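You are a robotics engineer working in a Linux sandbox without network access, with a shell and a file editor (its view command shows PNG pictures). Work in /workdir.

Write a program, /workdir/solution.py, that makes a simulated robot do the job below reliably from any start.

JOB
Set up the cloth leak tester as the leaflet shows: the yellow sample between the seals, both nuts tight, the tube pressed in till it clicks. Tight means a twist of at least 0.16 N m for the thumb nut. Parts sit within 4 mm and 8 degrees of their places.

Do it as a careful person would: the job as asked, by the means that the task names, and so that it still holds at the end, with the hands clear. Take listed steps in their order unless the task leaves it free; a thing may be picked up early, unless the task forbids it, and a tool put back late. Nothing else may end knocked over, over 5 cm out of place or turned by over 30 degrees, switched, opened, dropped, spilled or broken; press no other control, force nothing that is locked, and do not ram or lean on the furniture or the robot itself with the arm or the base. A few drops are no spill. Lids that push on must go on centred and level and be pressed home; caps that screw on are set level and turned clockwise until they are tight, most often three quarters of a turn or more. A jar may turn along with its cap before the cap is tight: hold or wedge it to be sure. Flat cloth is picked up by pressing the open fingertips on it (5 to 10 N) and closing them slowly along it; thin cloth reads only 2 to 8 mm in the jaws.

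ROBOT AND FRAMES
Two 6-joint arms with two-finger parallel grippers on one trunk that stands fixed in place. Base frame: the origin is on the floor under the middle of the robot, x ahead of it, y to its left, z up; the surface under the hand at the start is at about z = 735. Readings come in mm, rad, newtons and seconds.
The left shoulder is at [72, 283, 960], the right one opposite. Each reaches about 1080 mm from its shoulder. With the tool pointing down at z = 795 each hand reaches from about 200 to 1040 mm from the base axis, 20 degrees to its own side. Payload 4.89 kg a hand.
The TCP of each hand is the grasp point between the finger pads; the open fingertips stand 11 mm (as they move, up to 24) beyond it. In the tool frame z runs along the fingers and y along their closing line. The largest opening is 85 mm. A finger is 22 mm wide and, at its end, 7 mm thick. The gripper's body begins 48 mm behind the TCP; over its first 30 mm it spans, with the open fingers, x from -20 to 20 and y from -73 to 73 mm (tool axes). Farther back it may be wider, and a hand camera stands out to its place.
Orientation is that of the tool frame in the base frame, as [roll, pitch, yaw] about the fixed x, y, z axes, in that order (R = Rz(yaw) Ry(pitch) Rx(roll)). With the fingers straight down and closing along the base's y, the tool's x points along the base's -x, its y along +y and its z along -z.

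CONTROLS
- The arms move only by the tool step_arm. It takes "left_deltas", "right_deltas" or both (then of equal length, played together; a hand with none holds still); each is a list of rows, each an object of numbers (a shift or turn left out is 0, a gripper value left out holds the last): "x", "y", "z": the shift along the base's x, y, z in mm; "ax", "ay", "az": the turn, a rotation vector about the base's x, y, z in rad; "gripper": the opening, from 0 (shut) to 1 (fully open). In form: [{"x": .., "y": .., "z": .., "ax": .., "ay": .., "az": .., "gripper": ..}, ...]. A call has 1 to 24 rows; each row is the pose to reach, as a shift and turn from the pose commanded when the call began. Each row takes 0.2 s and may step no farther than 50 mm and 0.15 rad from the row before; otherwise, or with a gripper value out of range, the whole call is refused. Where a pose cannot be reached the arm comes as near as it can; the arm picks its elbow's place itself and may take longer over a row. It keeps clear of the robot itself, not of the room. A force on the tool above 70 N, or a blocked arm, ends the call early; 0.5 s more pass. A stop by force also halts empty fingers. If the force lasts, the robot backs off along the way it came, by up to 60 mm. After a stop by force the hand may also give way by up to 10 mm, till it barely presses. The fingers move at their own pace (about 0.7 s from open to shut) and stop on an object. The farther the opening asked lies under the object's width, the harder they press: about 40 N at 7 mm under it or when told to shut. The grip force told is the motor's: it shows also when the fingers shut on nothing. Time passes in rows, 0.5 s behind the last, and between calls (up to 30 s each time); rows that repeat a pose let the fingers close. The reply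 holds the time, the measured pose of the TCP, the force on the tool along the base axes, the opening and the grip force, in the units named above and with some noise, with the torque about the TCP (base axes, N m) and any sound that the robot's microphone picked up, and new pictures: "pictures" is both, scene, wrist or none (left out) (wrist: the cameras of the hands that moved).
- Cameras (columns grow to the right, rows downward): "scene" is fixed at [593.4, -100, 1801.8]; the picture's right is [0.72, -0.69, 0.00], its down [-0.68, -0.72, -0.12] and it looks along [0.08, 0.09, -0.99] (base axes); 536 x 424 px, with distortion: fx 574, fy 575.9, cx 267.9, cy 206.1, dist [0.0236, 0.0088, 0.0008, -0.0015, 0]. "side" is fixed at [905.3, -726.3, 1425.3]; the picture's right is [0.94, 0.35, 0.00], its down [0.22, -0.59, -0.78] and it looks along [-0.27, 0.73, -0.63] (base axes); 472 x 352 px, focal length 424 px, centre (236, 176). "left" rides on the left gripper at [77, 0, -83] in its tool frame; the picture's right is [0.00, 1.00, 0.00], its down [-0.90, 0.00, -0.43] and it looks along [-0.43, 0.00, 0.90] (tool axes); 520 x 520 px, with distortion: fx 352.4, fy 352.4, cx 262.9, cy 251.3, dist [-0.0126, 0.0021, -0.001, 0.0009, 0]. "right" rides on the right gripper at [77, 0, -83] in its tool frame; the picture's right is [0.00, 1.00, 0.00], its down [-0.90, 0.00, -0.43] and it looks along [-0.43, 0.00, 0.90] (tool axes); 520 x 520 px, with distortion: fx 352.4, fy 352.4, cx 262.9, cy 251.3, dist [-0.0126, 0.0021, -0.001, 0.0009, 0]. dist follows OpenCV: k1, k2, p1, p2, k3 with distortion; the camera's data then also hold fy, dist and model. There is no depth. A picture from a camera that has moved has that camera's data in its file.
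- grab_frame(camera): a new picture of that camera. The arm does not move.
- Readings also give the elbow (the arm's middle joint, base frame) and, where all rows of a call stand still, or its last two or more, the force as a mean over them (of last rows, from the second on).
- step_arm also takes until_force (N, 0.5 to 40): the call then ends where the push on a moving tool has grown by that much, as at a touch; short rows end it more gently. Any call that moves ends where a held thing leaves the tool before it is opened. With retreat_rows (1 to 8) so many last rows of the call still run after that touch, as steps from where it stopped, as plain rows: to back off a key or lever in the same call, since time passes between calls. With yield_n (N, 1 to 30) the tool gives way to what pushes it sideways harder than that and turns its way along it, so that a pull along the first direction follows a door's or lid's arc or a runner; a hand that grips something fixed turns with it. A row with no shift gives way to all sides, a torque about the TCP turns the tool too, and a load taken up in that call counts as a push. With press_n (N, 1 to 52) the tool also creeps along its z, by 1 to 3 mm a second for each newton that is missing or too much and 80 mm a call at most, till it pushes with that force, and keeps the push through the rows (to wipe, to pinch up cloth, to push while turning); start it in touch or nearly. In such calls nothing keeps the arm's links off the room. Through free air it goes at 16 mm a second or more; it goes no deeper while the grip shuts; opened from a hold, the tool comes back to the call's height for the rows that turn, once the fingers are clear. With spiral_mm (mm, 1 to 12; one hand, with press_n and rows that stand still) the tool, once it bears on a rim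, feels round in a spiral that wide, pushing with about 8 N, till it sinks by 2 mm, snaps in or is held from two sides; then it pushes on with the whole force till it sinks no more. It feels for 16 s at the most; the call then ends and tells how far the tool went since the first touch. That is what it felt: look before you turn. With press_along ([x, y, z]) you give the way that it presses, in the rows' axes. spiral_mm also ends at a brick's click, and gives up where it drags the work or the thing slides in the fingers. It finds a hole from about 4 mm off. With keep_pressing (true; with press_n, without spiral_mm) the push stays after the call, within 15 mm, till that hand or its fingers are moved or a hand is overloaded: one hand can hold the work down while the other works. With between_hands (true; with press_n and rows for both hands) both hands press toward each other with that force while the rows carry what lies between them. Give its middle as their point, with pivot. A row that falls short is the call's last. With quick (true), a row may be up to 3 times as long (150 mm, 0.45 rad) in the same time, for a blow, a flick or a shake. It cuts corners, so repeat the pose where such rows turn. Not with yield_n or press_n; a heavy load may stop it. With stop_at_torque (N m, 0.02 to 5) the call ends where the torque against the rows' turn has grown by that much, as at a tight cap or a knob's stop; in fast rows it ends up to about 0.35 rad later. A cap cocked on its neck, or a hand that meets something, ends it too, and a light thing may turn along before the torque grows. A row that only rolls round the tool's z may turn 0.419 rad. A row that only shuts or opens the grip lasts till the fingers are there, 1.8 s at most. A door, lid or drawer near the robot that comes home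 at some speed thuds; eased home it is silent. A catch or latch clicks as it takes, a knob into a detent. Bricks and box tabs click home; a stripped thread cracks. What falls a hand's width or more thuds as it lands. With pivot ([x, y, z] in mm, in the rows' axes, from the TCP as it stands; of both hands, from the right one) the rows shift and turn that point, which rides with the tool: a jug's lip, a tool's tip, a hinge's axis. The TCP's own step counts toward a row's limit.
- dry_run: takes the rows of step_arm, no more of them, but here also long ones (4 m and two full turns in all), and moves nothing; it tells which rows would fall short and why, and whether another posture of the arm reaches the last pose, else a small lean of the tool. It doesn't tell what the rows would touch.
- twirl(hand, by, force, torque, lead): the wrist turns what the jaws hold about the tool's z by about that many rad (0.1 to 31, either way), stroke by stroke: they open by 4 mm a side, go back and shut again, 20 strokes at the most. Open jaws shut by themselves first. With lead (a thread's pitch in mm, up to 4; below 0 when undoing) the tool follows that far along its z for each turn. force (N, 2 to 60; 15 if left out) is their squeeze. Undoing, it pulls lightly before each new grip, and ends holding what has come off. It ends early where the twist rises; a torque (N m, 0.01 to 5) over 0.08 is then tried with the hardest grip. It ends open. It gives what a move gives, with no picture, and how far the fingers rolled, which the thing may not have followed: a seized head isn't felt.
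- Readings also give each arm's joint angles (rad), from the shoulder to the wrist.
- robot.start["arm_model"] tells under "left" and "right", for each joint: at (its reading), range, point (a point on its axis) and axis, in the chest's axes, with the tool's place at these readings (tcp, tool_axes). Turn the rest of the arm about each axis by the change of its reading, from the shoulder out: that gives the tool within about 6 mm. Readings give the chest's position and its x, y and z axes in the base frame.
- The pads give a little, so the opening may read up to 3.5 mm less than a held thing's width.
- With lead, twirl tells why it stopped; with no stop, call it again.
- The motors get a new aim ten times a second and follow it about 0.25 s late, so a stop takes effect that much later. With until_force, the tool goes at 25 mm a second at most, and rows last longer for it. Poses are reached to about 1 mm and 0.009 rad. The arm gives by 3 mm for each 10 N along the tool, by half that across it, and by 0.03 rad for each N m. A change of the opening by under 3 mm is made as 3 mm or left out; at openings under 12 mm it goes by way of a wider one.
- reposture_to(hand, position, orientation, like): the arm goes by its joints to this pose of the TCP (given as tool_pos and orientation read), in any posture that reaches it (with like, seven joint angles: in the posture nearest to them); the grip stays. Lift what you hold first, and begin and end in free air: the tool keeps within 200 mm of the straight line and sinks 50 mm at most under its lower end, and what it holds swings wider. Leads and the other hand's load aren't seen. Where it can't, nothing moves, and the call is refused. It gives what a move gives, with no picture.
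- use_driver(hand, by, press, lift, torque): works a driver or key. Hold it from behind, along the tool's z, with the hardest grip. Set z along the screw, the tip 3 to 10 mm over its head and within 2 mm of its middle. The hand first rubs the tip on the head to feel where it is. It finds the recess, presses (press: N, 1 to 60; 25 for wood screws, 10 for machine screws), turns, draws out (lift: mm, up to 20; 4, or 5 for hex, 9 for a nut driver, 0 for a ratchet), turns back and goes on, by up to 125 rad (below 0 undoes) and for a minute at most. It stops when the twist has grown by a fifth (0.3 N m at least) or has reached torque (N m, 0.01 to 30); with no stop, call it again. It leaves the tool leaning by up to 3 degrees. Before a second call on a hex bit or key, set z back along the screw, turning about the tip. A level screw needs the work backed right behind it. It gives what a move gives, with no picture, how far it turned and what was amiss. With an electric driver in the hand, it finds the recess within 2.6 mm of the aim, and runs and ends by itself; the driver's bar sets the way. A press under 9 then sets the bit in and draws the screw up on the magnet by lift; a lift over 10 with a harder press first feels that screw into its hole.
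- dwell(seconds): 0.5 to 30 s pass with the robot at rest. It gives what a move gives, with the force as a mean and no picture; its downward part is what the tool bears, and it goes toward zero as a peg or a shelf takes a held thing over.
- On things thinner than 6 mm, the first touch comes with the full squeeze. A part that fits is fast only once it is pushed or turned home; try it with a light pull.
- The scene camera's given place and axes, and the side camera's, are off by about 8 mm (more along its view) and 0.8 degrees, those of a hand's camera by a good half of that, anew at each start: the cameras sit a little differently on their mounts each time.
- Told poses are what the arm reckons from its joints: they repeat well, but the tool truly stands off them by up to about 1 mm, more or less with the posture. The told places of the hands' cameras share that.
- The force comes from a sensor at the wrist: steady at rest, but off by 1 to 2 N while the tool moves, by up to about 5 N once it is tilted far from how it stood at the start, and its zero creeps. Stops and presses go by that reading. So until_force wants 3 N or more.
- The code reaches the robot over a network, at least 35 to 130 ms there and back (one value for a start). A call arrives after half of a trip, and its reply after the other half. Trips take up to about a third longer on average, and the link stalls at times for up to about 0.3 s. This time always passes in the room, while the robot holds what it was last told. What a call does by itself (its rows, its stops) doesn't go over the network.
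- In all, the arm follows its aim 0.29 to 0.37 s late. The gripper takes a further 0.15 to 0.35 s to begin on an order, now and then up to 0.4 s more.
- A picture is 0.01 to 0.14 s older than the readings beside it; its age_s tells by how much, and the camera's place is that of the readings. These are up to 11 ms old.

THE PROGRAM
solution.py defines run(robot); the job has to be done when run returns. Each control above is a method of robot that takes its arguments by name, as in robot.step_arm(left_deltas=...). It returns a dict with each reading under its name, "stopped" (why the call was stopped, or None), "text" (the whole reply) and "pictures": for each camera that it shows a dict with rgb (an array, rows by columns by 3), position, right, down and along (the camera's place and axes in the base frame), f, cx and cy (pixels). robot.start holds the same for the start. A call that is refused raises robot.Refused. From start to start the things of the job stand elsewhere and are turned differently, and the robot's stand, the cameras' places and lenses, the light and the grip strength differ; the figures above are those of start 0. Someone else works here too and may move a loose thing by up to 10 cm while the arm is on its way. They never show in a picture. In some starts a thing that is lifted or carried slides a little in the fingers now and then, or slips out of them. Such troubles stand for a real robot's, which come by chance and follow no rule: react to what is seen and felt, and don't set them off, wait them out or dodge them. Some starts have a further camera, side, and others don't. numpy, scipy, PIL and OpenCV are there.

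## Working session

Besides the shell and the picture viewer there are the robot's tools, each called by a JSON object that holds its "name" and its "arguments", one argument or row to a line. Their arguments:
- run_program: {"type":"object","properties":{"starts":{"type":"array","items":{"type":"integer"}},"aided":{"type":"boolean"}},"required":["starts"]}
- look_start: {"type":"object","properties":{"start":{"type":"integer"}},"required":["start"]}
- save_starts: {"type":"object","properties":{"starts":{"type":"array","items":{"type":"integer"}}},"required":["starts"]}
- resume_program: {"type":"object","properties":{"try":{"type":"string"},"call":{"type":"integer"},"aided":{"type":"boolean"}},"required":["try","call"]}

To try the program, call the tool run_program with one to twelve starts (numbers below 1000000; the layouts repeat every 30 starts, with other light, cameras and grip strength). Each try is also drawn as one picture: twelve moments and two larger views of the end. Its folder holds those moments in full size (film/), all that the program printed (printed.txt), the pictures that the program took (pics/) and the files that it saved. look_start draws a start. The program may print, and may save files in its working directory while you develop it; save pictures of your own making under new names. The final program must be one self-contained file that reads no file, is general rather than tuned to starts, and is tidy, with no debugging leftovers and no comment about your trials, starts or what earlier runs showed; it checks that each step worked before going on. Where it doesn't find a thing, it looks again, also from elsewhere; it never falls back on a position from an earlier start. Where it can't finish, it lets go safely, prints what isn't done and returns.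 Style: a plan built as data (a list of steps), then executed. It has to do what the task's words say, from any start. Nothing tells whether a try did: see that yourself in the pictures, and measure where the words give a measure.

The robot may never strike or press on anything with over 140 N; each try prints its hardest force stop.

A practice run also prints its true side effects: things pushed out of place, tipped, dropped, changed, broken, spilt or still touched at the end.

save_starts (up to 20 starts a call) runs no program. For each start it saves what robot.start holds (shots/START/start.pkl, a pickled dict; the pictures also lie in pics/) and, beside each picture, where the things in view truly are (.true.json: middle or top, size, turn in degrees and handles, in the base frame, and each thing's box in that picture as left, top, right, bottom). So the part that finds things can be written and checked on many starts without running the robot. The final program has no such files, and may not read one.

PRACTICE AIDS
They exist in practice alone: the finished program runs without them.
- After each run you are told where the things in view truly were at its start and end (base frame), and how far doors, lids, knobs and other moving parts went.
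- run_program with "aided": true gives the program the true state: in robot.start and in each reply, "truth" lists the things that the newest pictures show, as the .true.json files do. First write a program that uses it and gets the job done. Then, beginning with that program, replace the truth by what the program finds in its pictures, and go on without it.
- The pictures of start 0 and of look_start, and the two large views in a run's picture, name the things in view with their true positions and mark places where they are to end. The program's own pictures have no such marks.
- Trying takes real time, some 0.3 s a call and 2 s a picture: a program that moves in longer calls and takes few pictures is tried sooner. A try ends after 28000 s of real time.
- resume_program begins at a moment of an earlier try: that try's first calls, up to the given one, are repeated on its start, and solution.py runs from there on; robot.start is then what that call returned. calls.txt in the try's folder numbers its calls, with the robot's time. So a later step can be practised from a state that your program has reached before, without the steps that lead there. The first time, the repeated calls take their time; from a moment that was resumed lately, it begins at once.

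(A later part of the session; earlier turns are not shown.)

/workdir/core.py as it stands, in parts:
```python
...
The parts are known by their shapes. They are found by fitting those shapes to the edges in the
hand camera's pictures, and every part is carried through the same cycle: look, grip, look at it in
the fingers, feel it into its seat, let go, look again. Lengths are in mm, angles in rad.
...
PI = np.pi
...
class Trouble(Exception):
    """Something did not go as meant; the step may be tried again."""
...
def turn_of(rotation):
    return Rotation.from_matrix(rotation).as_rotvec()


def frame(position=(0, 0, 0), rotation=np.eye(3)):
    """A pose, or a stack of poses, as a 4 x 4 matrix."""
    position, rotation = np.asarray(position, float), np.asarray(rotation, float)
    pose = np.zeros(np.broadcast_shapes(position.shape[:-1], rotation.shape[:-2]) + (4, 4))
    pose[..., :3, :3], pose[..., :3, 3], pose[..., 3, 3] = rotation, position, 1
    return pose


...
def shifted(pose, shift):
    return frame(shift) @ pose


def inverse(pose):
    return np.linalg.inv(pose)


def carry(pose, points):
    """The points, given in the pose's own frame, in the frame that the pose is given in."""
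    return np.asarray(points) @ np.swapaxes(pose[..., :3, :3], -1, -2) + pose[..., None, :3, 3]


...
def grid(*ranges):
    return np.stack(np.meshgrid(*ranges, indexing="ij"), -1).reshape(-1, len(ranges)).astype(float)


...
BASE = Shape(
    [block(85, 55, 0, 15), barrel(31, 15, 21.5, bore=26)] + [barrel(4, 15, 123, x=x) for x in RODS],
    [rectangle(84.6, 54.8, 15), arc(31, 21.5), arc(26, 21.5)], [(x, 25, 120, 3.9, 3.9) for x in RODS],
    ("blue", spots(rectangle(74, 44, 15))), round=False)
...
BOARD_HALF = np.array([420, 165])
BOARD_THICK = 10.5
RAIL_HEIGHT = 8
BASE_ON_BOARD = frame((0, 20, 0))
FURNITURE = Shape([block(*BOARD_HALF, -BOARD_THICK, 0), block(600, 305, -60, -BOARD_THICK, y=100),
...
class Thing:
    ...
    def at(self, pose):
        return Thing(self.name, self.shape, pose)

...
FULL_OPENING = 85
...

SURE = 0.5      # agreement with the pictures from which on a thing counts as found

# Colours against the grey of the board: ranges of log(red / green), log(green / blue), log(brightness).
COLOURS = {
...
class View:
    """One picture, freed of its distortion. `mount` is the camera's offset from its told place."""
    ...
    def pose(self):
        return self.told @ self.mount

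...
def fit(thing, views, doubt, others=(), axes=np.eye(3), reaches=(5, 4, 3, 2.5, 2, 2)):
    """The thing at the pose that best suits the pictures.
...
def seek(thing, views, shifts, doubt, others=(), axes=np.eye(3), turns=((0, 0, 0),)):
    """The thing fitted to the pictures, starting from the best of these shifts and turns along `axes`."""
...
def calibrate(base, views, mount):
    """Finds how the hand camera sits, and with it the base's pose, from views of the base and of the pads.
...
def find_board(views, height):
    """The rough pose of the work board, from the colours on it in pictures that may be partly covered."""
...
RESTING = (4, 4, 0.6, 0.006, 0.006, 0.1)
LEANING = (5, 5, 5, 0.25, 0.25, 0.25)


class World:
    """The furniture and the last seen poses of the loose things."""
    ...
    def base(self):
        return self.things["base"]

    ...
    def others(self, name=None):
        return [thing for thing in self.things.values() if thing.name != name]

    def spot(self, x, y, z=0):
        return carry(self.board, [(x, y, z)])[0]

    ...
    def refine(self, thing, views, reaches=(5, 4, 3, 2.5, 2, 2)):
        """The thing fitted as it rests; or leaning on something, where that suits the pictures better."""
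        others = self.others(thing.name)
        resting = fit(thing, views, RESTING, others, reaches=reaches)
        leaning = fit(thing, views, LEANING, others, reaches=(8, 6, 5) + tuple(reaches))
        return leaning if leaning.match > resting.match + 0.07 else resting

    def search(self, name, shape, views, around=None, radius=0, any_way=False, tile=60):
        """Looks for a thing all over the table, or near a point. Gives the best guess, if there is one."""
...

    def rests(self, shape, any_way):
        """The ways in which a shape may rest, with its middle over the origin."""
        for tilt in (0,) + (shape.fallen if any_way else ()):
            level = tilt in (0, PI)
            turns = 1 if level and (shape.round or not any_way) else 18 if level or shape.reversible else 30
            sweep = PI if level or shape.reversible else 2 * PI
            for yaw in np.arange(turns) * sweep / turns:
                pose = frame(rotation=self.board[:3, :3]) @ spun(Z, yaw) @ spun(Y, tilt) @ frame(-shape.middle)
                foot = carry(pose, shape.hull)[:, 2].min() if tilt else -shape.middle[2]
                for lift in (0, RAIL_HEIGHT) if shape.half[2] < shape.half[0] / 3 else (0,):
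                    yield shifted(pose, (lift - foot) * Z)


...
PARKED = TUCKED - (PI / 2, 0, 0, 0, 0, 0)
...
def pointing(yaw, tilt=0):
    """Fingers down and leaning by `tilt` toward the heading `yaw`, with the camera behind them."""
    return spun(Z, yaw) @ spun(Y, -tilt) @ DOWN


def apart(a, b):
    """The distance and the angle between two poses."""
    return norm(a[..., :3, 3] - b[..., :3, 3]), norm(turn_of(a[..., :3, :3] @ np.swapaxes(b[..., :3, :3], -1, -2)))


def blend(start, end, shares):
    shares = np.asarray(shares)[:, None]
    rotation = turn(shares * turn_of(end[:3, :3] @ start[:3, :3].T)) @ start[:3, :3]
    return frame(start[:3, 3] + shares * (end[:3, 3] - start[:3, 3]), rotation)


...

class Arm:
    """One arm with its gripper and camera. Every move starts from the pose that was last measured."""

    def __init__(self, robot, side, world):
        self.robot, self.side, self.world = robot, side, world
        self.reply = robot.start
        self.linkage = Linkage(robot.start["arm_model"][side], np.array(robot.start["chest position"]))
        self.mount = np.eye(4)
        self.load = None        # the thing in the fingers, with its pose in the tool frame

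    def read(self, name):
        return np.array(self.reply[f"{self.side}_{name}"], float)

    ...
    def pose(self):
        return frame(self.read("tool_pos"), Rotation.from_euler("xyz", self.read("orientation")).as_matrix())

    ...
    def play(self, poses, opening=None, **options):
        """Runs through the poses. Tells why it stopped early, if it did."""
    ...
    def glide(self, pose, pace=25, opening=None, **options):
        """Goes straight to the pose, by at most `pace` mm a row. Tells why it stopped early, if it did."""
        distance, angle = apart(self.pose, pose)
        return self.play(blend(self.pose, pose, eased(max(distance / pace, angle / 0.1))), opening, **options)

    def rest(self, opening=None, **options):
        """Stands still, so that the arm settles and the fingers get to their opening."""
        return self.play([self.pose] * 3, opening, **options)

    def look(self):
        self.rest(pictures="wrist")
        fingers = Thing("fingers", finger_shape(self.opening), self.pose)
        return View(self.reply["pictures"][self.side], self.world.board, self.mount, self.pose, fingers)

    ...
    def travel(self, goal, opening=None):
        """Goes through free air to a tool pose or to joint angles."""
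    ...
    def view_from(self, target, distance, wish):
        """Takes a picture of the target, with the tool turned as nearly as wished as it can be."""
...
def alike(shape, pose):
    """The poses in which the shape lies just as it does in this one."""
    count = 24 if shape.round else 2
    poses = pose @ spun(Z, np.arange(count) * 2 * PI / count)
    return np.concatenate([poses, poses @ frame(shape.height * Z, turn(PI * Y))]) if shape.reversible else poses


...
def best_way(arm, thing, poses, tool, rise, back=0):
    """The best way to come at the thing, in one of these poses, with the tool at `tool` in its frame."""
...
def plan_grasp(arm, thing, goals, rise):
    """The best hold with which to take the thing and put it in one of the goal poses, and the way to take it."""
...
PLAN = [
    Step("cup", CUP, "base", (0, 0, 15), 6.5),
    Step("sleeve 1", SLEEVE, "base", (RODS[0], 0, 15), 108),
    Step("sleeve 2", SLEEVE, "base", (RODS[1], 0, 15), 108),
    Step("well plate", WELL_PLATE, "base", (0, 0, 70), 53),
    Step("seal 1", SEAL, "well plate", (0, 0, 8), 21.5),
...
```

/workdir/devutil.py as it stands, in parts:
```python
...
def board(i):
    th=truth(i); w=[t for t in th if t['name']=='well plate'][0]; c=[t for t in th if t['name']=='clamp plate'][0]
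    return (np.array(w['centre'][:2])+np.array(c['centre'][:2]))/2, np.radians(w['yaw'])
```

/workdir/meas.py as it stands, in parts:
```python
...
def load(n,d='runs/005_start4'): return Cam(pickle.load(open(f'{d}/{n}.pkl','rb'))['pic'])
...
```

```bash
cd /workdir && cat > src/80_run.py <<'E'


HOVER = 10      # gap under a part while it is lined up over its seat


class Job:
    """Carries out the plan with the right arm; the left one is parked out of the way."""

    def __init__(self, robot):
        self.robot, self.world = robot, World()
        self.arm, self.idle = Arm(robot, "right", self.world), Arm(robot, "left", self.world)

    # ---- finding things

    def facing(self, yaw=0, tilt=0):
        return pointing(turn_of(self.world.board[:3, :3])[2] + PI / 2 + yaw, tilt)

    def get_bearings(self):
        """Finds the board, the way the hand camera sits, and all the parts."""
        world, arm = self.world, self.arm
        world.board[:] = find_board([View(self.robot.start["pictures"]["scene"])], BOARD_TOP)[1]
        self.idle.travel(PARKED)
        views = [arm.view_from(world.spot(x, 0), 480, self.facing()) for x in (-360, -120, 120, 360)]
        world.things["base"] = world.search("base", BASE, views, world.spot(0, 20), 50)
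        close = [arm.view_from(world.spot(0, 20, 40), 290, self.facing(yaw, tilt))
                 for yaw, tilt in ((0, 0.4), (PI / 2, 0), (0, -0.4), (-PI / 2, 0), (3, 0))]
        world.things["base"], misfit = calibrate(world.base, views + close, arm.mount)
        world.board[:] = world.base.pose @ inverse(BASE_ON_BOARD)
        for step in sorted(PLAN, key=lambda step: -step.shape.half.prod()):
            thing = world.find(step.part, step.shape, views)
            if thing:
                world.things[step.part] = thing

    def follow(self, name, view):
        """Brings a thing's pose up to date from a picture, also if it has been moved."""
        world = self.world
        old = world.things[name]
        thing = world.refine(seek(old, [view], NEARBY, RESTING, world.others(name)), [view])
        if thing.match < GOOD:
            thing = world.find(name, old.shape, [view], old.middle, 120)
        if thing is None:
            raise Trouble(f"the {name} is not where it was")
        world.things[name] = thing
        return thing

    # ---- handling

    def seat_of(self, step):
        return self.world.things[step.host].pose @ frame(step.seat)

    def fetch(self, step):
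        """Picks the part up."""
        world, arm = self.world, self.arm
        goals = alike(step.shape, self.seat_of(step))
        for attempt in range(5):
            hold, way = plan_grasp(arm, world.things[step.part], goals, step.depth + HOVER)
            if hold is None:
                raise Trouble(f"there is no way to take the {step.part}")
            distance, angle = apart(arm.pose, way.lane[-1])
            if attempt and distance < 15 and angle < 0.2:
                break
            arm.travel(way.lane[-1], FULL_OPENING)
            self.follow(step.part, arm.look())
        if arm.play(through([arm.pose, *way.lane[::-1]], 4.5), way.opening, until_force=8):
            raise Trouble(f"the fingers met something on their way to the {step.part}")
        view = arm.look()
        thing = fit(Thing(step.part, step.shape, way.pose), [view], (2, 2, 0.6, 0.004, 0.004, 0.03), world.others(step.part))
        if thing.match < SURE:
            raise Trouble(f"the {step.part} is not between the fingers")
        arm.glide(thing.pose @ hold.tool, 2)
        width = step.shape.grip[0]
        arm.rest(width - step.shape.squeeze)
        arm.rest()
        if abs(arm.read("width") - width + 1.5) > 3 or arm.read("grasp_force") < 3:
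            raise Trouble(f"the {step.part} is not in the fingers")
        arm.load = thing.at(inverse(hold.tool))
        stopped = arm.play(through([arm.pose, *way.lane[1:]], 8))
        if stopped:
            raise Trouble(f"lifting the {step.part} was stopped: {stopped}")

    def check_load(self, view):
        """Brings the pose of the load in the fingers up to date."""
        arm = self.arm
        held = fit(arm.held, [view], (1, 0.3, 0.4, 0.004, 0.015, 0.004), axes=arm.pose[:3, :3], reaches=(3, 2.5, 2, 2))
        if held.match < SURE:
            raise Trouble(f"the {held.name} is not in the fingers")
        arm.load = held.at(inverse(arm.pose) @ held.pose)

    def insert(self, step):
        """Lines the part up over its seat and feels it down into it."""
        world, arm = self.world, self.arm
        rise = step.depth + HOVER
        way = best_way(arm, arm.load, alike(step.shape, self.seat_of(step)), inverse(arm.load.pose), rise)
        if way is None:
            raise Trouble(f"there is no way to put the {step.part} in")
        arm.travel(way.lane[-1])
        view = arm.look()
        self.check_load(view)
        host = world.things[step.host]
        seen = fit(host, [view], (1, 1, 0.5, 0.0005, 0.0005, 0.003), world.others(host.name) + [arm.held], reaches=(3, 2.5, 2, 2))
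        goal = seen.pose @ inverse(host.pose) @ way.pose
        tool = goal @ inverse(arm.load.pose)
        arm.glide(shifted(tool, (step.depth + 3) * Z), 4)
        arm.rest()
        arm.glide(shifted(tool, (step.depth + 3) * Z), 4)
        self.feel_down(tool, step.depth)
        world.things[step.part] = arm.held
        return tool

    def feel_down(self, tool, depth):
        arm = self.arm
        for start, end, pace, force in ((depth + 3, max(depth - 7, 3), 1, 5), (max(depth - 7, 3), 3, 4, 10), (3, -3, 0.8, 5)):
            if start > end and arm.play(through([shifted(tool, start * Z), shifted(tool, end * Z)], pace), until_force=force):
                break
        return arm.pose[2, 3] - tool[2, 3]

    def let_go(self, step, tool):
        arm = self.arm
        arm.rest(step.shape.grip[0] + 12)
        arm.rest()
        arm.load = None
        arm.glide(shifted(arm.pose, (step.depth + 45) * Z), 10)
E
cat >> src/65_grasp.py <<'E'
E
python3 - <<'E'
def sub(f,a,b):
    s=open(f).read(); assert s.count(a)==1,(f,a,s.count(a)); open(f,'w').write(s.replace(a,b))
sub('/workdir/src/60_arm.py','''class Arm:
''','''def through(poses, pace):
    """Rows that lead from the first pose through the others, by at most `pace` mm a row."""
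    legs = []
    for start, end in zip(poses, poses[1:]):
        distance, angle = apart(start, end)
        count = max(int(np.ceil(max(distance / pace, angle / 0.05) - 0.05)), 1)
        legs.append(blend(start, end, np.arange(1, count + 1) / count))
    return np.concatenate(legs)


class Arm:
''')
sub('/workdir/src/20_shapes.py','BOARD_THICK = 10.5\n','BOARD_THICK = 10.5\nBOARD_TOP = 735 + BOARD_THICK\n')
sub('/workdir/src/40_vision.py','from which on a thing counts as found\n','from which on a thing counts as found\nGOOD = 0.66     # and from which on no better guess is looked for\n')
sub('/workdir/src/50_world.py','LEANING = (5, 5, 5, 0.25, 0.25, 0.25)\n','LEANING = (5, 5, 5, 0.25, 0.25, 0.25)\nNEARBY = grid(np.arange(-7, 7.1, 0.7), np.arange(-7, 7.1, 0.7), [0])\n')
sub('/workdir/src/50_world.py','''    def rests(self''','''    def find(self, name, shape, views, around=None, radius=0):
        """The thing, upright or fallen, if the pictures show it well enough."""
        guesses = [self.search(name, shape, views, around, radius)]
        if guesses[0] and guesses[0].match < GOOD:
            guesses.append(self.search(name, shape, views, guesses[0].middle, 45, any_way=True))
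        if all(guess is None or guess.match < SURE for guess in guesses):
            guesses.append(self.search(name, shape, views, around, radius, any_way=True))
        return max((guess for guess in guesses if guess and guess.match > SURE), key=lambda guess: guess.match, default=None)

    def rests(self''')
E
python3 build.py
cat > harness.py <<'E'
"""dev logging around the robot"""
import sys, pickle, re, time, json, traceback
import numpy as np
import core
from core import *
np.set_printoptions(suppress=True,linewidth=220,precision=2)
LOG=None
def log(*a):
    global LOG
    if LOG is None: LOG=open('log.txt','a')
    print(*a,file=LOG,flush=True)
STD=('t:','left_','right_','chest')
class Spy:
    def __init__(s,robot):
        s.r=robot; s.start=robot.start; s.Refused=robot.Refused; s.last=robot.start; s.n=0; s.job=None; s.truth=robot.start.get('truth')
    def __getattr__(s,name):
        fn=getattr(s.r,name)
        def call(**k):
            s.n+=1
            try: rep=fn(**k)
            except s.r.Refused as e:
                log(s.n,name,'REFUSED',e); raise
            if rep.get('truth'): s.truth=rep['truth']
            if 'right_tool_pos' not in rep: log(s.n,name); return rep
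            p0=np.array(s.last['right_tool_pos']); p=np.array(rep['right_tool_pos'])
            rows=k.get('right_deltas'); opt={a:b for a,b in k.items() if 'deltas' not in a}
            d=np.array([rows[-1][a] for a in 'xyz']) if rows else np.zeros(3)
            g=rows[-1].get('gripper') if rows else None
            extra=' | '.join(l for l in rep['text'].split('\n') if l and not l.startswith(STD))
            log(f"{s.n} t{rep['t']:.0f}",name if name!='step_arm' else f'{len(rows or [])}r',opt or '','' if g is None else f'g{g*85:.0f}','d',d.round(1),'err',(p-p0-d).round(1),'z',p[2],'F',np.array(rep['right_wrist_force']),'w',rep['right_width'],rep['right_grasp_force'],('STOP '+rep['stopped']) if rep['stopped'] else '',extra[:400])
            s.last=rep
            return rep
        return call
def board_xyz(job,p): return carry(inverse(job.world.board),[p])[0].round(1)
def wrap(cls,name,after):
    old=getattr(cls,name)
    def new(*a,**k):
        r=old(*a,**k); after(r,*a,**k); return r
    setattr(cls,name,new)
def install(robot):
    spy=Spy(robot); shots=[]
    def looked(v,arm):
        shots.append(1)
        pickle.dump(dict(pic=v.picture,pose=arm.pose,opening=arm.opening,mount=arm.mount.copy(),board=arm.world.board.copy(),
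            things={n:t.pose.copy() for n,t in arm.world.things.items() if t},load=arm.load and (arm.load.name,arm.load.pose.copy()),truth=spy.truth),open(f'v{spy.n:03d}.pkl','wb'))
    wrap(Arm,'look',looked)
    oldfit=core.fit; depth=[0]
    def fit_(thing,views,doubt,*a,**k):
        r=oldfit(thing,views,doubt,*a,**k)
        caller=sys._getframe(1).f_code.co_name
        if caller not in('seek','refine','calibrate'):
            Rt=spy.job.arm.pose[:3,:3]
            log(f'   fit[{caller}]',thing.name,'%.2f'%r.match,'tool d',((r.middle-thing.middle)@Rt).round(2),'deg',np.degrees(turn_of(r.pose[:3,:3]@thing.pose[:3,:3].T)@Rt).round(1))
        return r
    core.fit=fit_
    return spy
E
cat > solution.py <<'E'
import sys; sys.path.insert(0,'/workdir')
from harness import *
def run(robot):
    spy=install(robot); job=spy.job=Job(spy); W=job.world
    job.get_bearings()
    log('board',W.board[:3,3],'mount',job.arm.mount[:3,3],{n:round(t.match,2) for n,t in W.things.items()})
    try:
        for step in PLAN[:8]:
            log('=====',step.part)
            job.fetch(step); tool=job.insert(step)
            log('   seat err',job.arm.pose[:3,3]-tool[:3,3])
            job.arm.look()
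            job.let_go(step,tool)
            v=job.arm.look(); th=W.things[step.part]
            W.things[step.part]=core.fit(th,[v],(1,1,1,.01,.01,.01),W.others(step.part))
            log('   in base',(inverse(W.base.pose)@W.things[step.part].pose)[:3,3])
    except Trouble as e:
        log('TROUBLE',e); print('TROUBLE',e)
E
```

```text
(no output)
```

{"name": "run_program", "arguments": {
  "starts": [4],
  "aided": true
}}

```text
start 4: the program ran to its end; ended at 271 s after 109 calls; force stops 0; side effects: tester seal0 is still touched; picture: runs/007_start4/film.png
truly, at the start (base frame, mm): drip cup middle [353.0, -45.0, 769.0], turned -151.0 degrees; leg sleeve middle [369.0, -178.0, 773.0], turned 62.0 degrees; leg sleeve middle [344.0, -120.0, 773.0], turned -169.0 degrees; well plate middle [495.0, 130.0, 769.0], turned -90.0 degrees; seal ring middle [600.0, 60.0, 757.0], turned -90.0 degrees; seal ring middle [600.0, 145.0, 757.0], turned -90.0 degrees; cloth sample hoop middle [600.0, 230.0, 758.0], turned -90.0 degrees; clamp plate middle [495.0, -330.0, 766.0], turned -90.0 degrees; funnel middle [623.0, -331.0, 776.0], turned -73.0 degrees; thumb nut middle [385.0, -270.0, 753.0], turned -90.0 degrees; thumb nut middle [385.0, -340.0, 753.0], turned -90.0 degrees; sight tube middle [605.0, -270.0, 821.0], turned -90.0 degrees; tester leaflet middle [776.0, -93.0, 868.0], turned -91.0 degrees; tester base middle [515.0, -100.0, 807.0], turned -90.0 degrees; grey work board middle [495.0, -100.0, 753.0], turned -90.0 degrees
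truly, at the end (base frame, mm): drip cup middle [515.0, -100.0, 785.0], turned 179.0 degrees; leg sleeve middle [515.0, -159.0, 789.0], turned 79.0 degrees; leg sleeve middle [515.0, -41.0, 789.0], turned 166.0 degrees; well plate middle [515.0, -101.0, 870.0], turned -90.0 degrees; seal ring middle [600.0, 60.0, 757.0], turned -90.0 degrees; seal ring middle [600.0, 145.0, 757.0], turned -90.0 degrees; cloth sample hoop middle [600.0, 230.0, 758.0], turned -90.0 degrees; clamp plate middle [495.0, -330.0, 766.0], turned -90.0 degrees; funnel middle [623.0, -331.0, 776.0], turned -73.0 degrees; thumb nut middle [385.0, -270.0, 753.0], turned -90.0 degrees; thumb nut middle [385.0, -340.0, 753.0], turned -90.0 degrees; sight tube middle [605.0, -270.0, 821.0], turned -90.0 degrees; tester base middle [515.0, -100.0, 807.0], turned -90.0 degrees; grey work board middle [495.0, -100.0, 753.0], turned -90.0 degrees; tester leaflet middle [776.0, -93.0, 868.0], turned -91.0 degrees
TROUBLE the seal 1 is not in the fingers
```

```bash
cd /workdir; sed -n '20,200p' runs/007_start4/log.txt | cut -c1-260
```

```text
20 t56 3r {'pictures': 'wrist'}  d [0. 0. 0.] err [0. 0. 0.] z 980.0 F [-0.3  1.7  0.4] w 85.2 0.0  right joints allow a turn about the tool's z of: [5.585, -0.349]
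board [494.91 -99.98 745.54] mount [-3.06 -5.01 -4.89] {'base': 0, 'well plate': np.float64(0.83), 'clamp plate': np.float64(0.86), 'funnel': np.float64(0.61), 'cup': np.float64(0.87), 'tube': np.float64(0.68), 'sleeve 1': np.float64(0.89), 'sleeve 2': np.floa
===== cup
21 t79 10r  g85 d [-179.4   72.3  -97.1] err [-0.1  0.4 -0.2] z 882.7 F [-0.4  0.7  0.2] w 85.2 0.1  right joints allow a turn about the tool's z of: [5.061, -1.047]
22 t80 3r {'pictures': 'wrist'}  d [0. 0. 0.] err [0. 0. 0.] z 882.7 F [-0.1  1.1  0.1] w 85.2 0.0  right joints allow a turn about the tool's z of: [5.061, -1.047]
23 t85 23r {'until_force': 8} g64 d [  0.6  -0.6 -90.7] err [-0.1 -0.8 -0.1] z 791.9 F [-0.4  0.2  0.1] w 64.5 0.1  right joints allow a turn about the tool's z of: [5.061, -1.047]
24 t87 3r {'pictures': 'wrist'}  d [0. 0. 0.] err [-0.1  0.   0. ] z 791.9 F [-0.6  0.1  0. ] w 64.5 0.2  right joints allow a turn about the tool's z of: [5.061, -1.047]
   fit[fetch] cup 0.81 tool d [-0.15 -0.28  0.31] deg [-0.  -0.1 -0. ]
25 t88 4r   d [ 0.3  1.1 -0.2] err [ 0.3 -0.   0.2] z 791.9 F [-0.6  1.1  0.1] w 64.5 0.1  right joints allow a turn about the tool's z of: [5.061, -1.047]
26 t90 3r  g46 d [0. 0. 0.] err [0.  0.  0.2] z 792.1 F [-0.6  0.9  0.3] w 50.5 20.0  right joints allow a turn about the tool's z of: [5.061, -1.047]
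27 t91 3r   d [0. 0. 0.] err [0. 0. 0.] z 792.1 F [-0.6  1.3  0.1] w 50.5 20.6  right joints allow a turn about the tool's z of: [5.061, -1.047]
28 t95 13r   d [ 0.1 -0.7 91.9] err [-0.   0.5 -0.1] z 883.9 F [-0.2  1.1  0. ] w 50.5 20.3  right joints allow a turn about the tool's z of: [5.061, -1.047]
29 t99 16r   d [161.3 -54.7 -61.5] err [-0.3 -0.6 -0.5] z 821.9 F [-0.4  0.5  0.8] w 50.5 20.5  right joints allow a turn about the tool's z of: [4.712, -1.222]
30 t100 3r {'pictures': 'wrist'}  d [0. 0. 0.] err [0.  0.  0.1] z 822.0 F [-0.4  0.5  0.6] w 50.5 20.3  right joints allow a turn about the tool's z of: [4.712, -1.222]
   fit[check_load] cup 0.77 tool d [-0.05  0.04  0.13] deg [-0.1 -0.  -0. ]
   fit[insert] base 0.69 tool d [ 0.19  0.06 -0.35] deg [-0.   0.  -0.1]
31 t102 5r   d [ 0.4  0.4 -6.2] err [0.3 0.1 0.6] z 816.4 F [-1.1  0.5  0.7] w 50.5 20.5  right joints allow a turn about the tool's z of: [4.712, -1.222]
32 t103 3r   d [0. 0. 0.] err [0. 0. 0.] z 816.4 F [-1.1  0.5  0.8] w 50.5 20.7  right joints allow a turn about the tool's z of: [4.712, -1.222]
33 t105 4r   d [-0.3 -0.1 -0.6] err [ 0.3  0.1 -0.4] z 815.4 F [-0.8  0.5  0.8] w 50.5 20.3  right joints allow a turn about the tool's z of: [4.712, -1.222]
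34 t107 7r {'until_force': 5}  d [-0.3 -0.1 -6.1] err [-0.4 -0.2 -0.3] z 809.0 F [-0.3  0.9  0. ] w 50.5 19.8  right joints allow a turn about the tool's z of: [4.712, -1.222]
35 t108 8r {'until_force': 5}  d [ 0.4  0.2 -5.7] err [ 0.3 -0.2  5. ] z 808.3 F [-0.4  0.7  0.9] w 50.5 19.9 STOP stopped in row 6 (right hand): the force on the tool changed by as much as was asked; the commanded pose now lies on the row's line, as far along
   seat err [ 0.32 -0.19  1.95]
36 t110 3r {'pictures': 'wrist'}  d [0. 0. 0.] err [0. 0. 0.] z 808.3 F [-0.2  0.6  0.7] w 50.5 20.3  right joints allow a turn about the tool's z of: [4.712, -1.222]
37 t112 3r  g62 d [0. 0. 0.] err [0. 0. 0.] z 808.3 F [-0.2  0.4  0.5] w 62.5 0.1  right joints allow a turn about the tool's z of: [4.712, -1.222]
38 t113 3r   d [0. 0. 0.] err [0. 0. 0.] z 808.3 F [-0.5  0.3  0.6] w 62.5 0.0  right joints allow a turn about the tool's z of: [4.712, -1.222]
39 t115 9r   d [ 0.   0.  51.5] err [-0.3  0.  -0.4] z 859.4 F [-0.9  0.9  0.2] w 62.5 0.0  right joints allow a turn about the tool's z of: [4.712, -1.222]
40 t117 3r {'pictures': 'wrist'}  d [0. 0. 0.] err [0. 0. 0.] z 859.4 F [-0.8  0.7  0.1] w 62.5 0.1  right joints allow a turn about the tool's z of: [4.712, -1.222]
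   fit[run] cup 0.83 tool d [ 0.14 -0.04 -0.21] deg [ 0.3 -0.3  0. ]
   in base [ 0.25  0.44 17.52]
===== sleeve 1
41 t120 10r  g85 d [-171.   -19.8   43.4] err [ 0.   0.8 -0. ] z 902.8 F [0.  1.  0.8] w 85.2 0.1  right joints allow a turn about the tool's z of: [4.887, -1.047]
42 t121 3r {'pictures': 'wrist'}  d [0. 0. 0.] err [0.1 0.  0.1] z 902.9 F [-0.1  0.7  0.5] w 85.2 0.1  right joints allow a turn about the tool's z of: [4.887, -1.047]
43 t126 23r {'until_force': 8} g33 d [ -0.2  -0.6 -92.3] err [-0.2 -0.2 -0.1] z 810.5 F [-0.3  1.6  0.7] w 33.2 0.1  right joints allow a turn about the tool's z of: [4.887, -1.047]
44 t128 3r {'pictures': 'wrist'}  d [0. 0. 0.] err [0. 0. 0.] z 810.5 F [-0.3  1.5  0.8] w 33.2 0.0  right joints allow a turn about the tool's z of: [4.887, -1.047]
   fit[fetch] sleeve 1 0.86 tool d [-0.24  0.13 -0.2 ] deg [0. 0. 0.]
45 t129 4r   d [-0.   0.3  0.3] err [ 0.  -0.4 -0.3] z 810.5 F [-0.1  1.4  0.8] w 33.2 0.0  right joints allow a turn about the tool's z of: [4.887, -1.047]
46 t132 3r  g12 d [0. 0. 0.] err [0.  0.  0.1] z 810.6 F [-0.1  1.6  0.7] w 18.8 33.6  right joints allow a turn about the tool's z of: [4.887, -1.047]
47 t133 3r   d [0. 0. 0.] err [0. 0. 0.] z 810.6 F [-0.2  1.6  0.6] w 18.8 33.5  right joints allow a turn about the tool's z of: [4.887, -1.047]
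48 t136 13r   d [ 0.3  0.4 92. ] err [ 0.2 -0.2  0.2] z 902.8 F [0.2 1.  0.3] w 18.8 33.8  right joints allow a turn about the tool's z of: [4.887, -1.047]
49 t140 13r   d [170.7  78.1  41.1] err [0.2 1.  0. ] z 943.9 F [-1.1  0.7  0.4] w 18.8 33.4  right joints allow a turn about the tool's z of: [4.363, -1.571]
50 t141 3r {'pictures': 'wrist'}  d [0. 0. 0.] err [0.  0.  0.2] z 944.1 F [-1.   0.8  0.4] w 18.8 33.3  right joints allow a turn about the tool's z of: [4.363, -1.571]
   fit[check_load] sleeve 1 0.75 tool d [-0.37  0.09 -0.09] deg [-0.1  0.2  0. ]
   fit[insert] base 0.82 tool d [ 0.26  0.07 -0.08] deg [0. 0. 0.]
51 t143 5r   d [-0.  -1.8 -7.2] err [-0.2 -0.5  0.2] z 937.1 F [-0.4  0.6  0. ] w 18.8 33.0  right joints allow a turn about the tool's z of: [4.363, -1.571]
52 t144 3r   d [0. 0. 0.] err [0.  0.1 0. ] z 937.1 F [-0.1  0.3  0. ] w 18.8 33.4  right joints allow a turn about the tool's z of: [4.363, -1.571]
53 t146 4r   d [ 0.2  0.4 -0.2] err [-0.1 -0.5  0.2] z 937.1 F [-0.5  0.1 -0.1] w 18.8 33.4  right joints allow a turn about the tool's z of: [4.363, -1.571]
54 t148 10r {'until_force': 5}  d [  0.1   0.5 -10.2] err [ 0.2  0.8 -0.5] z 926.4 F [-0.2  1.   0.9] w 18.8 33.4  right joints allow a turn about the tool's z of: [4.363, -1.571]
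55 t150 13r {'until_force': 10}  d [ -0.2  -0.8 -50.5] err [ 0.1 -0.  43.2] z 919.1 F [-0.9  1.5  2. ] w 18.5 33.6 STOP stopped in row 4 (right hand): the force on the tool changed by as much as was asked; the commanded pose now lies on the row's line, as far 
   seat err [ 0.14 -0.04 93.25]
56 t151 3r {'pictures': 'wrist'}  d [0. 0. 0.] err [0. 0. 0.] z 919.1 F [-1.3  1.2  1.5] w 18.5 33.4  right joints allow a turn about the tool's z of: [4.363, -1.571]
57 t153 3r  g31 d [0. 0. 0.] err [0. 0. 0.] z 919.1 F [-1.4  1.6  1. ] w 31.5 0.1  right joints allow a turn about the tool's z of: [4.363, -1.571] | heard: thud
58 t154 3r   d [0. 0. 0.] err [0. 0. 0.] z 919.1 F [-1.2  1.5  1.1] w 31.5 0.0  right joints allow a turn about the tool's z of: [4.363, -1.571]
59 t159 19r   d [  0.   0. 153.] err [-0.6 -0.5  0.3] z 1072.4 F [-0.9  1.1 -0.7] w 31.5 0.0  right joints allow a turn about the tool's z of: [4.363, -1.571]
60 t160 3r {'pictures': 'wrist'}  d [0. 0. 0.] err [ 0.   0.1 -0.1] z 1072.3 F [-0.6  0.8 -0.5] w 31.5 0.1  right joints allow a turn about the tool's z of: [4.363, -1.571]
   fit[run] sleeve 1 0.01 tool d [0.03 0.31 0.01] deg [ 0.1 -0.  -0. ]
   in base [-57.47   0.03 108.31]
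===== sleeve 2
61 t163 10r  g85 d [-145.7 -134.9 -169.3] err [ 0.2 -0.3 -0.1] z 902.9 F [-0.6  1.   0.8] w 85.2 0.0  right joints allow a turn about the tool's z of: [4.189, -1.745]
62 t164 3r {'pictures': 'wrist'}  d [0. 0. 0.] err [0.  0.  0.1] z 903.0 F [-0.8  1.3  0.8] w 85.2 0.1  right joints allow a turn about the tool's z of: [4.189, -1.745]
63 t170 23r {'until_force': 8} g33 d [  0.    0.7 -92.2] err [-0.   0.1  0.3] z 811.1 F [-1.5  1.3  1.1] w 32.5 0.0  right joints allow a turn about the tool's z of: [4.189, -1.745]
64 t171 3r {'pictures': 'wrist'}  d [0. 0. 0.] err [0.1 0.1 0.1] z 811.2 F [-1.5  1.2  1. ] w 32.5 0.0  right joints allow a turn about the tool's z of: [4.189, -1.745]
   fit[fetch] sleeve 2 0.79 tool d [ 0.2   0.27 -0.06] deg [ 0. -0. -0.]
65 t173 4r   d [-0.3 -0.4 -0.4] err [-0.4  0.3 -0.5] z 810.3 F [-0.5  1.2  1. ] w 32.5 0.1  right joints allow a turn about the tool's z of: [4.189, -1.745]
66 t175 3r  g12 d [0. 0. 0.] err [0. 0. 0.] z 810.3 F [-0.6  1.1  1.1] w 18.0 24.4  right joints allow a turn about the tool's z of: [4.189, -1.745]
67 t176 3r   d [0. 0. 0.] err [0. 0. 0.] z 810.3 F [-0.7  1.3  1.1] w 18.0 24.6  right joints allow a turn about the tool's z of: [4.189, -1.745]
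68 t180 13r   d [ 0.6 -0.  92.5] err [ 0.4 -0.7  0.5] z 903.3 F [-0.6  0.4 -0.1] w 18.0 24.4  right joints allow a turn about the tool's z of: [4.189, -1.745]
69 t183 12r   d [145.4  20.3  40.6] err [-0.4  0.4 -1. ] z 942.9 F [-0.3  0.3 -0.1] w 18.0 24.8  right joints allow a turn about the tool's z of: [4.538, -1.396]
70 t184 3r {'pictures': 'wrist'}  d [0. 0. 0.] err [0.1 0.  0.2] z 943.1 F [-0.3  0.5 -0.1] w 18.0 24.5  right joints allow a turn about the tool's z of: [4.538, -1.396]
   fit[check_load] sleeve 2 0.76 tool d [-0.18 -0.14 -0.08] deg [ 0.2  0.2 -0. ]
   fit[insert] base 0.73 tool d [-0.26 -0.16  0.19] deg [ 0. -0.  0.]
71 t186 5r   d [ 0.4 -0.4 -6.5] err [0.3 0.5 0.7] z 937.3 F [-0.8  0.5  1.1] w 18.0 25.1  right joints allow a turn about the tool's z of: [4.538, -1.396]
72 t187 3r   d [0. 0. 0.] err [0. 0. 0.] z 937.3 F [-0.6  0.6  1.3] w 18.0 24.9  right joints allow a turn about the tool's z of: [4.538, -1.396]
73 t189 4r   d [-0.3 -0.5 -0.7] err [ 0.5 -0.3 -0.1] z 936.5 F [-1.   0.1  0.8] w 18.0 24.7  right joints allow a turn about the tool's z of: [4.538, -1.396]
74 t192 10r {'until_force': 5}  d [-0.5  0.3 -9.9] err [-0.1 -0.3 -0.2] z 926.4 F [-0.2  0.5  0.4] w 18.0 24.7  right joints allow a turn about the tool's z of: [4.538, -1.396]
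75 t195 13r {'until_force': 10}  d [  0.1   0.3 -50.8] err [-0.  -0.  -0.2] z 875.4 F [-0.5  0.7  1. ] w 18.0 25.2  right joints allow a turn about the tool's z of: [4.538, -1.396]
76 t198 12r {'until_force': 10}  d [  0.    0.  -46.8] err [-0.3  0.3  0.1] z 828.7 F [-0.3  1.2  0.1] w 18.0 24.5  right joints allow a turn about the tool's z of: [4.538, -1.396]
77 t200 8r {'until_force': 5}  d [ 0.3 -0.3 -6.1] err [-0.2  0.1  3.6] z 826.2 F [-0.7  0.8  1.1] w 18.0 23.8 STOP stopped in row 7 (right hand): the force on the tool changed by as much as was asked; the commanded pose now lies on the row's line, as far along
   seat err [-0.24  0.09  0.59]
78 t201 3r {'pictures': 'wrist'}  d [0. 0. 0.] err [0.  0.1 0.1] z 826.3 F [-0.9  1.1  1. ] w 18.0 23.4  right joints allow a turn about the tool's z of: [4.538, -1.396]
79 t203 3r  g31 d [0. 0. 0.] err [0.2 0.1 0.1] z 826.4 F [-1.   0.8  0.5] w 30.8 0.2  right joints allow a turn about the tool's z of: [4.538, -1.396]
80 t204 3r   d [0. 0. 0.] err [ 0.   0.  -0.1] z 826.3 F [-1.3  1.1  0.7] w 30.8 0.1  right joints allow a turn about the tool's z of: [4.538, -1.396]
81 t209 19r   d [  0.   0. 153.] err [-0.3 -0.3 -0.2] z 979.1 F [-1.3  1.2 -0.8] w 30.8 0.0  right joints allow a turn about the tool's z of: [4.538, -1.396]
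82 t210 3r {'pictures': 'wrist'}  d [0. 0. 0.] err [0.1 0.  0. ] z 979.1 F [-1.2  1.3 -0.6] w 30.8 0.0  right joints allow a turn about the tool's z of: [4.538, -1.396]
   fit[run] sleeve 2 0.78 tool d [1.26 0.08 0.26] deg [-0.1  0.1  0. ]
   in base [58.64  0.07 15.15]
===== well plate
83 t213 12r  g85 d [ -20.2  288.1 -117. ] err [ 0.1  0.3 -0. ] z 862.1 F [-0.2  0.7  0.9] w 85.2 0.0  right joints allow a turn about the tool's z of: [3.84, -2.094]
84 t215 3r {'pictures': 'wrist'}  d [0. 0. 0.] err [0.  0.  0.2] z 862.3 F [-0.4  0.8  1. ] w 85.2 0.1  right joints allow a turn about the tool's z of: [3.84, -2.094]
85 t220 23r {'until_force': 8} g70 d [  0.2  -0.4 -91.8] err [ 0.1 -0.6 -0.3] z 770.2 F [-0.6  0.8  0.4] w 70.5 0.1  right joints allow a turn about the tool's z of: [3.84, -2.094]
86 t222 3r {'pictures': 'wrist'}  d [0. 0. 0.] err [0.  0.  0.1] z 770.3 F [-0.4  0.4  0.6] w 70.5 0.2  right joints allow a turn about the tool's z of: [3.84, -2.094]
   fit[fetch] well plate 0.76 tool d [-0.15 -0.09 -0.11] deg [-0.1  0.  -0. ]
87 t223 4r   d [-0.   0.8  0.3] err [-0.2 -0.1 -0.3] z 770.3 F [-1.1  0.5  0.5] w 70.5 0.0  right joints allow a turn about the tool's z of: [3.84, -2.094]
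88 t226 3r  g49 d [0. 0. 0.] err [0. 0. 0.] z 770.3 F [-0.7  1.5 -0.2] w 56.0 32.9  right joints allow a turn about the tool's z of: [3.84, -2.094]
89 t227 3r   d [0. 0. 0.] err [ 0.  -0.1  0. ] z 770.3 F [-0.8  0.7  0. ] w 56.0 32.9  right joints allow a turn about the tool's z of: [3.84, -2.094]
90 t230 13r   d [ 0.1 -0.2 92.2] err [0.3 0.1 0.2] z 862.7 F [-0.8  0.6 -2.2] w 56.0 32.9  right joints allow a turn about the tool's z of: [3.84, -2.094]
91 t234 15r   d [  19.7 -229.9   33.1] err [-0.1  0.2  0.4] z 896.2 F [-0.2  0.9 -1.8] w 56.0 32.9  right joints allow a turn about the tool's z of: [4.189, -1.745]
92 t236 3r {'pictures': 'wrist'}  d [0. 0. 0.] err [0. 0. 0.] z 896.2 F [-0.6  0.8 -1.5] w 56.0 32.4  right joints allow a turn about the tool's z of: [4.189, -1.745]
   fit[check_load] well plate 0.72 tool d [ 0.05 -0.04 -0.31] deg [ 0.1  0.3 -0. ]
   fit[insert] base 0.72 tool d [0.77 0.05 0.01] deg [-0.  0.  0.]
93 t237 5r   d [ 0.  -0.9 -7.8] err [-0.5  0.2  0.2] z 888.6 F [-0.6  1.  -1.6] w 56.0 33.0  right joints allow a turn about the tool's z of: [4.189, -1.745]
94 t239 3r   d [0. 0. 0.] err [-0.1  0.  -0.1] z 888.5 F [-0.7  0.8 -1.8] w 56.0 32.6  right joints allow a turn about the tool's z of: [4.189, -1.745]
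95 t240 4r   d [ 0.6 -0.2 -0.1] err [ 0.8 -0.4 -0.2] z 888.2 F [-1.1  0.4 -2.1] w 56.0 32.7  right joints allow a turn about the tool's z of: [4.189, -1.745]
96 t243 10r {'until_force': 5}  d [-0.8  0.4 -9.8] err [-0.2  0.2  0.1] z 878.5 F [-0.7  0.5 -1.1] w 56.0 33.2  right joints allow a turn about the tool's z of: [4.189, -1.745]
97 t244 11r {'until_force': 10}  d [  0.2  -0.2 -43.1] err [ 0.1 -0.2 35.9] z 871.3 F [-1.2  0.8  1.3] w 56.0 32.8 STOP stopped in row 5 (right hand): the force on the tool changed by as much as was asked; the commanded pose now lies on the row's line, as far 
   seat err [ 0.07 -0.2  38.86]
98 t246 3r {'pictures': 'wrist'}  d [0. 0. 0.] err [0. 0. 0.] z 871.3 F [-1.   0.3  1.2] w 56.0 32.6  right joints allow a turn about the tool's z of: [4.189, -1.745]
99 t248 3r  g68 d [0. 0. 0.] err [0.  0.  0.1] z 871.4 F [-1.3  0.6  1.3] w 68.5 0.1  right joints allow a turn about the tool's z of: [4.189, -1.745]
100 t249 3r   d [0. 0. 0.] err [0. 0. 0.] z 871.4 F [-1.3  0.4  1.1] w 68.5 0.0  right joints allow a turn about the tool's z of: [4.189, -1.745]
101 t252 13r   d [ 0.  0. 98.] err [-0.4  0.4 -0.1] z 969.3 F [-1.   1.3  0. ] w 68.5 0.1  right joints allow a turn about the tool's z of: [4.189, -1.745]
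102 t254 3r {'pictures': 'wrist'}  d [0. 0. 0.] err [ 0.   0.  -0.1] z 969.2 F [-0.9  1.3  0.1] w 68.5 0.0  right joints allow a turn about the tool's z of: [4.189, -1.745]
   fit[run] well plate 0.86 tool d [-0.52 -0.04  0.37] deg [ 0.2 -0.2 -0. ]
   in base [  0.39   0.04 108.49]
===== seal 1
103 t258 16r  g85 d [  85.3  160.4 -100.3] err [ 0.5  0.4 -0.2] z 868.7 F [-0.5 -0.1  1. ] w 85.2 0.1  right joints allow a turn about the tool's z of: [5.411, -0.698]
104 t259 3r {'pictures': 'wrist'}  d [0. 0. 0.] err [0. 0. 0.] z 868.7 F [-0.7  0.   1.2] w 85.2 0.1  right joints allow a turn about the tool's z of: [5.411, -0.698]
105 t264 23r {'until_force': 8} g58 d [ -0.   -0.3 -91.6] err [-0.3 -0.5  0.2] z 777.3 F [-0.3  0.3  0.2] w 58.5 0.1  right joints allow a turn about the tool's z of: [5.411, -0.698]
106 t266 3r {'pictures': 'wrist'}  d [0. 0. 0.] err [0.  0.1 0.2] z 777.5 F [-0.3  0.4  0.1] w 58.5 0.0  right joints allow a turn about the tool's z of: [5.411, -0.698]
   fit[fetch] seal 1 0.83 tool d [-0.6   0.12 -0.1 ] deg [-0. -0. -0.]
107 t267 4r   d [-0.3  0.4 -0.3] err [ 0.3 -0.5 -0.4] z 776.8 F [-0.3  0.4  0.3] w 58.5 0.1  right joints allow a turn about the tool's z of: [5.411, -0.698]
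108 t270 3r  g40 d [0. 0. 0.] err [-0.1  0.   0.1] z 776.9 F [-0.1  0.3 -0.1] w 41.2 4.6  right joints allow a turn about the tool's z of: [5.411, -0.698]
109 t271 3r   d [0. 0. 0.] err [0. 0. 0.] z 776.9 F [-0.2  0.6  0. ] w 40.0 0.4 STOP stopped in row 2 (right hand): the held thing left the tool; the commanded pose is now the measured one right joints allow a turn about the tool's z of: [5.411, -0.698] | stop
TROUBLE the seal 1 is not in the fingers
```

View /workdir/runs/007_start4/film.png

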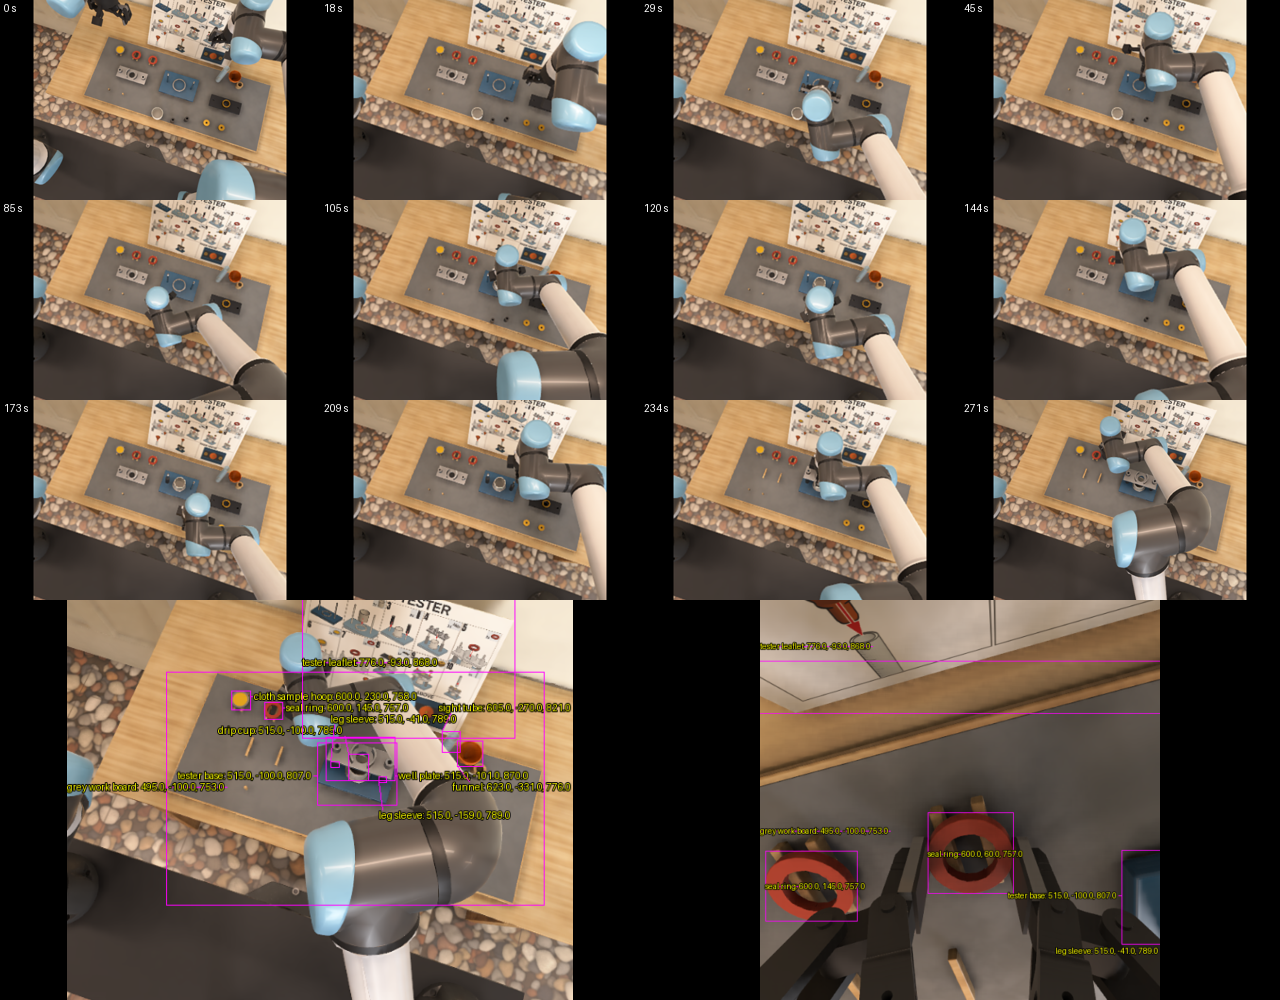

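```bash
cd /workdir && python3 - <<'E'
s=open('harness.py').read()
s=s.replace("STD=('t:','left_','right_','chest')","STD=('t:','left_','right_','chest','right joints allow','left joints allow','stopped')")
s=s.replace("('STOP '+rep['stopped']) if rep['stopped'] else ''","('STOP '+short(rep['stopped'])) if rep['stopped'] else ''")
s=s.replace("class Spy:","""def short(t):
    return re.sub(r'; the commanded pose.*','',t).replace('stopped in ','').replace(' (right hand)','').replace('the force on the tool changed by as much as was asked','force')
class Spy:""")
s+='''
def restore(robot,path):
    """a job with the state saved at a look"""
    spy=install(robot); job=spy.job=Job(spy); d=pickle.load(open(path,'rb')); W=job.world
    W.board[:]=d['board']; job.arm.mount[:]=d['mount']; shapes={s.part:s.shape for s in PLAN}; shapes['base']=BASE
    for n,p in d['things'].items(): W.things[n]=Thing(n,shapes[n],p)
    if d['load']: job.arm.load=Thing(d['load'][0],shapes[d['load'][0]],d['load'][1])
    return job
'''
open('harness.py','w').write(s)
E
grep -m1 -o "the commanded pose now lies.*" runs/007_start4/log.txt | cut -c1-300
cat > solution.py <<'E'
import sys; sys.path.insert(0,'/workdir')
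from harness import *
def run(robot):
    if 'arm_model' not in robot.start:
        import devutil; s=devutil.start(4); robot.start['arm_model']=s['arm_model']; robot.start.setdefault('chest position',s['chest position'])
    job=restore(robot,'/workdir/runs/007_start4/v106.pkl'); A=job.arm
    for w in (42,38.5,35,31,27):
        A.rest(w); A.rest(); A.look()
    A.rest(58); A.rest(); A.rest(38); A.rest(); A.rest()
    A.glide(shifted(A.pose,40*Z),8); A.look()
E
```

```text
the commanded pose now lies on the row's line, as far along as the tool got right joints allow a turn about the tool's z of: [4.712, -1.222] | stopped in row 6 (right hand): the force on the tool changed by as much as was asked; the commanded pose now lies on the row's line, as far along as the tool
```

{"name": "resume_program", "arguments": {
  "try": "007_start4",
  "call": 107,
  "aided": true
}}

```text
start 4: the program ran to its end; ended at 301 s after 22 calls; force stops 0; side effects: none; picture: runs/008_start4/film.png
truly, at the start (base frame, mm): drip cup middle [353.0, -45.0, 769.0], turned -151.0 degrees; leg sleeve middle [369.0, -178.0, 773.0], turned 62.0 degrees; leg sleeve middle [344.0, -120.0, 773.0], turned -169.0 degrees; well plate middle [495.0, 130.0, 769.0], turned -90.0 degrees; seal ring middle [600.0, 60.0, 757.0], turned -90.0 degrees; seal ring middle [600.0, 145.0, 757.0], turned -90.0 degrees; cloth sample hoop middle [600.0, 230.0, 758.0], turned -90.0 degrees; clamp plate middle [495.0, -330.0, 766.0], turned -90.0 degrees; funnel middle [623.0, -331.0, 776.0], turned -73.0 degrees; thumb nut middle [385.0, -270.0, 753.0], turned -90.0 degrees; thumb nut middle [385.0, -340.0, 753.0], turned -90.0 degrees; sight tube middle [605.0, -270.0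, 821.0], turned -90.0 degrees; tester leaflet middle [776.0, -93.0, 868.0], turned -91.0 degrees; tester base middle [515.0, -100.0, 807.0], turned -90.0 degrees; grey work board middle [495.0, -100.0, 753.0], turned -90.0 degrees
truly, at the end (base frame, mm): drip cup middle [515.0, -100.0, 785.0], turned 179.0 degrees; leg sleeve middle [515.0, -159.0, 789.0], turned 79.0 degrees; leg sleeve middle [515.0, -41.0, 789.0], turned 166.0 degrees; well plate middle [515.0, -101.0, 870.0], turned -90.0 degrees; seal ring middle [600.0, 60.0, 757.0], turned -90.0 degrees; seal ring middle [600.0, 145.0, 757.0], turned -90.0 degrees; cloth sample hoop middle [600.0, 230.0, 758.0], turned -90.0 degrees; clamp plate middle [495.0, -330.0, 766.0], turned -90.0 degrees; funnel middle [623.0, -331.0, 776.0], turned -73.0 degrees; thumb nut middle [385.0, -270.0, 753.0], turned -90.0 degrees; thumb nut middle [385.0, -340.0, 753.0], turned -90.0 degrees; sight tube middle [605.0, -270.0, 821.0], turned -90.0 degrees; tester base middle [515.0, -100.0, 807.0], turned -90.0 degrees; grey work board middle [495.0, -100.0, 753.0], turned -90.0 degrees; tester leaflet middle [776.0, -93.0, 868.0], turned -91.0 degrees
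```

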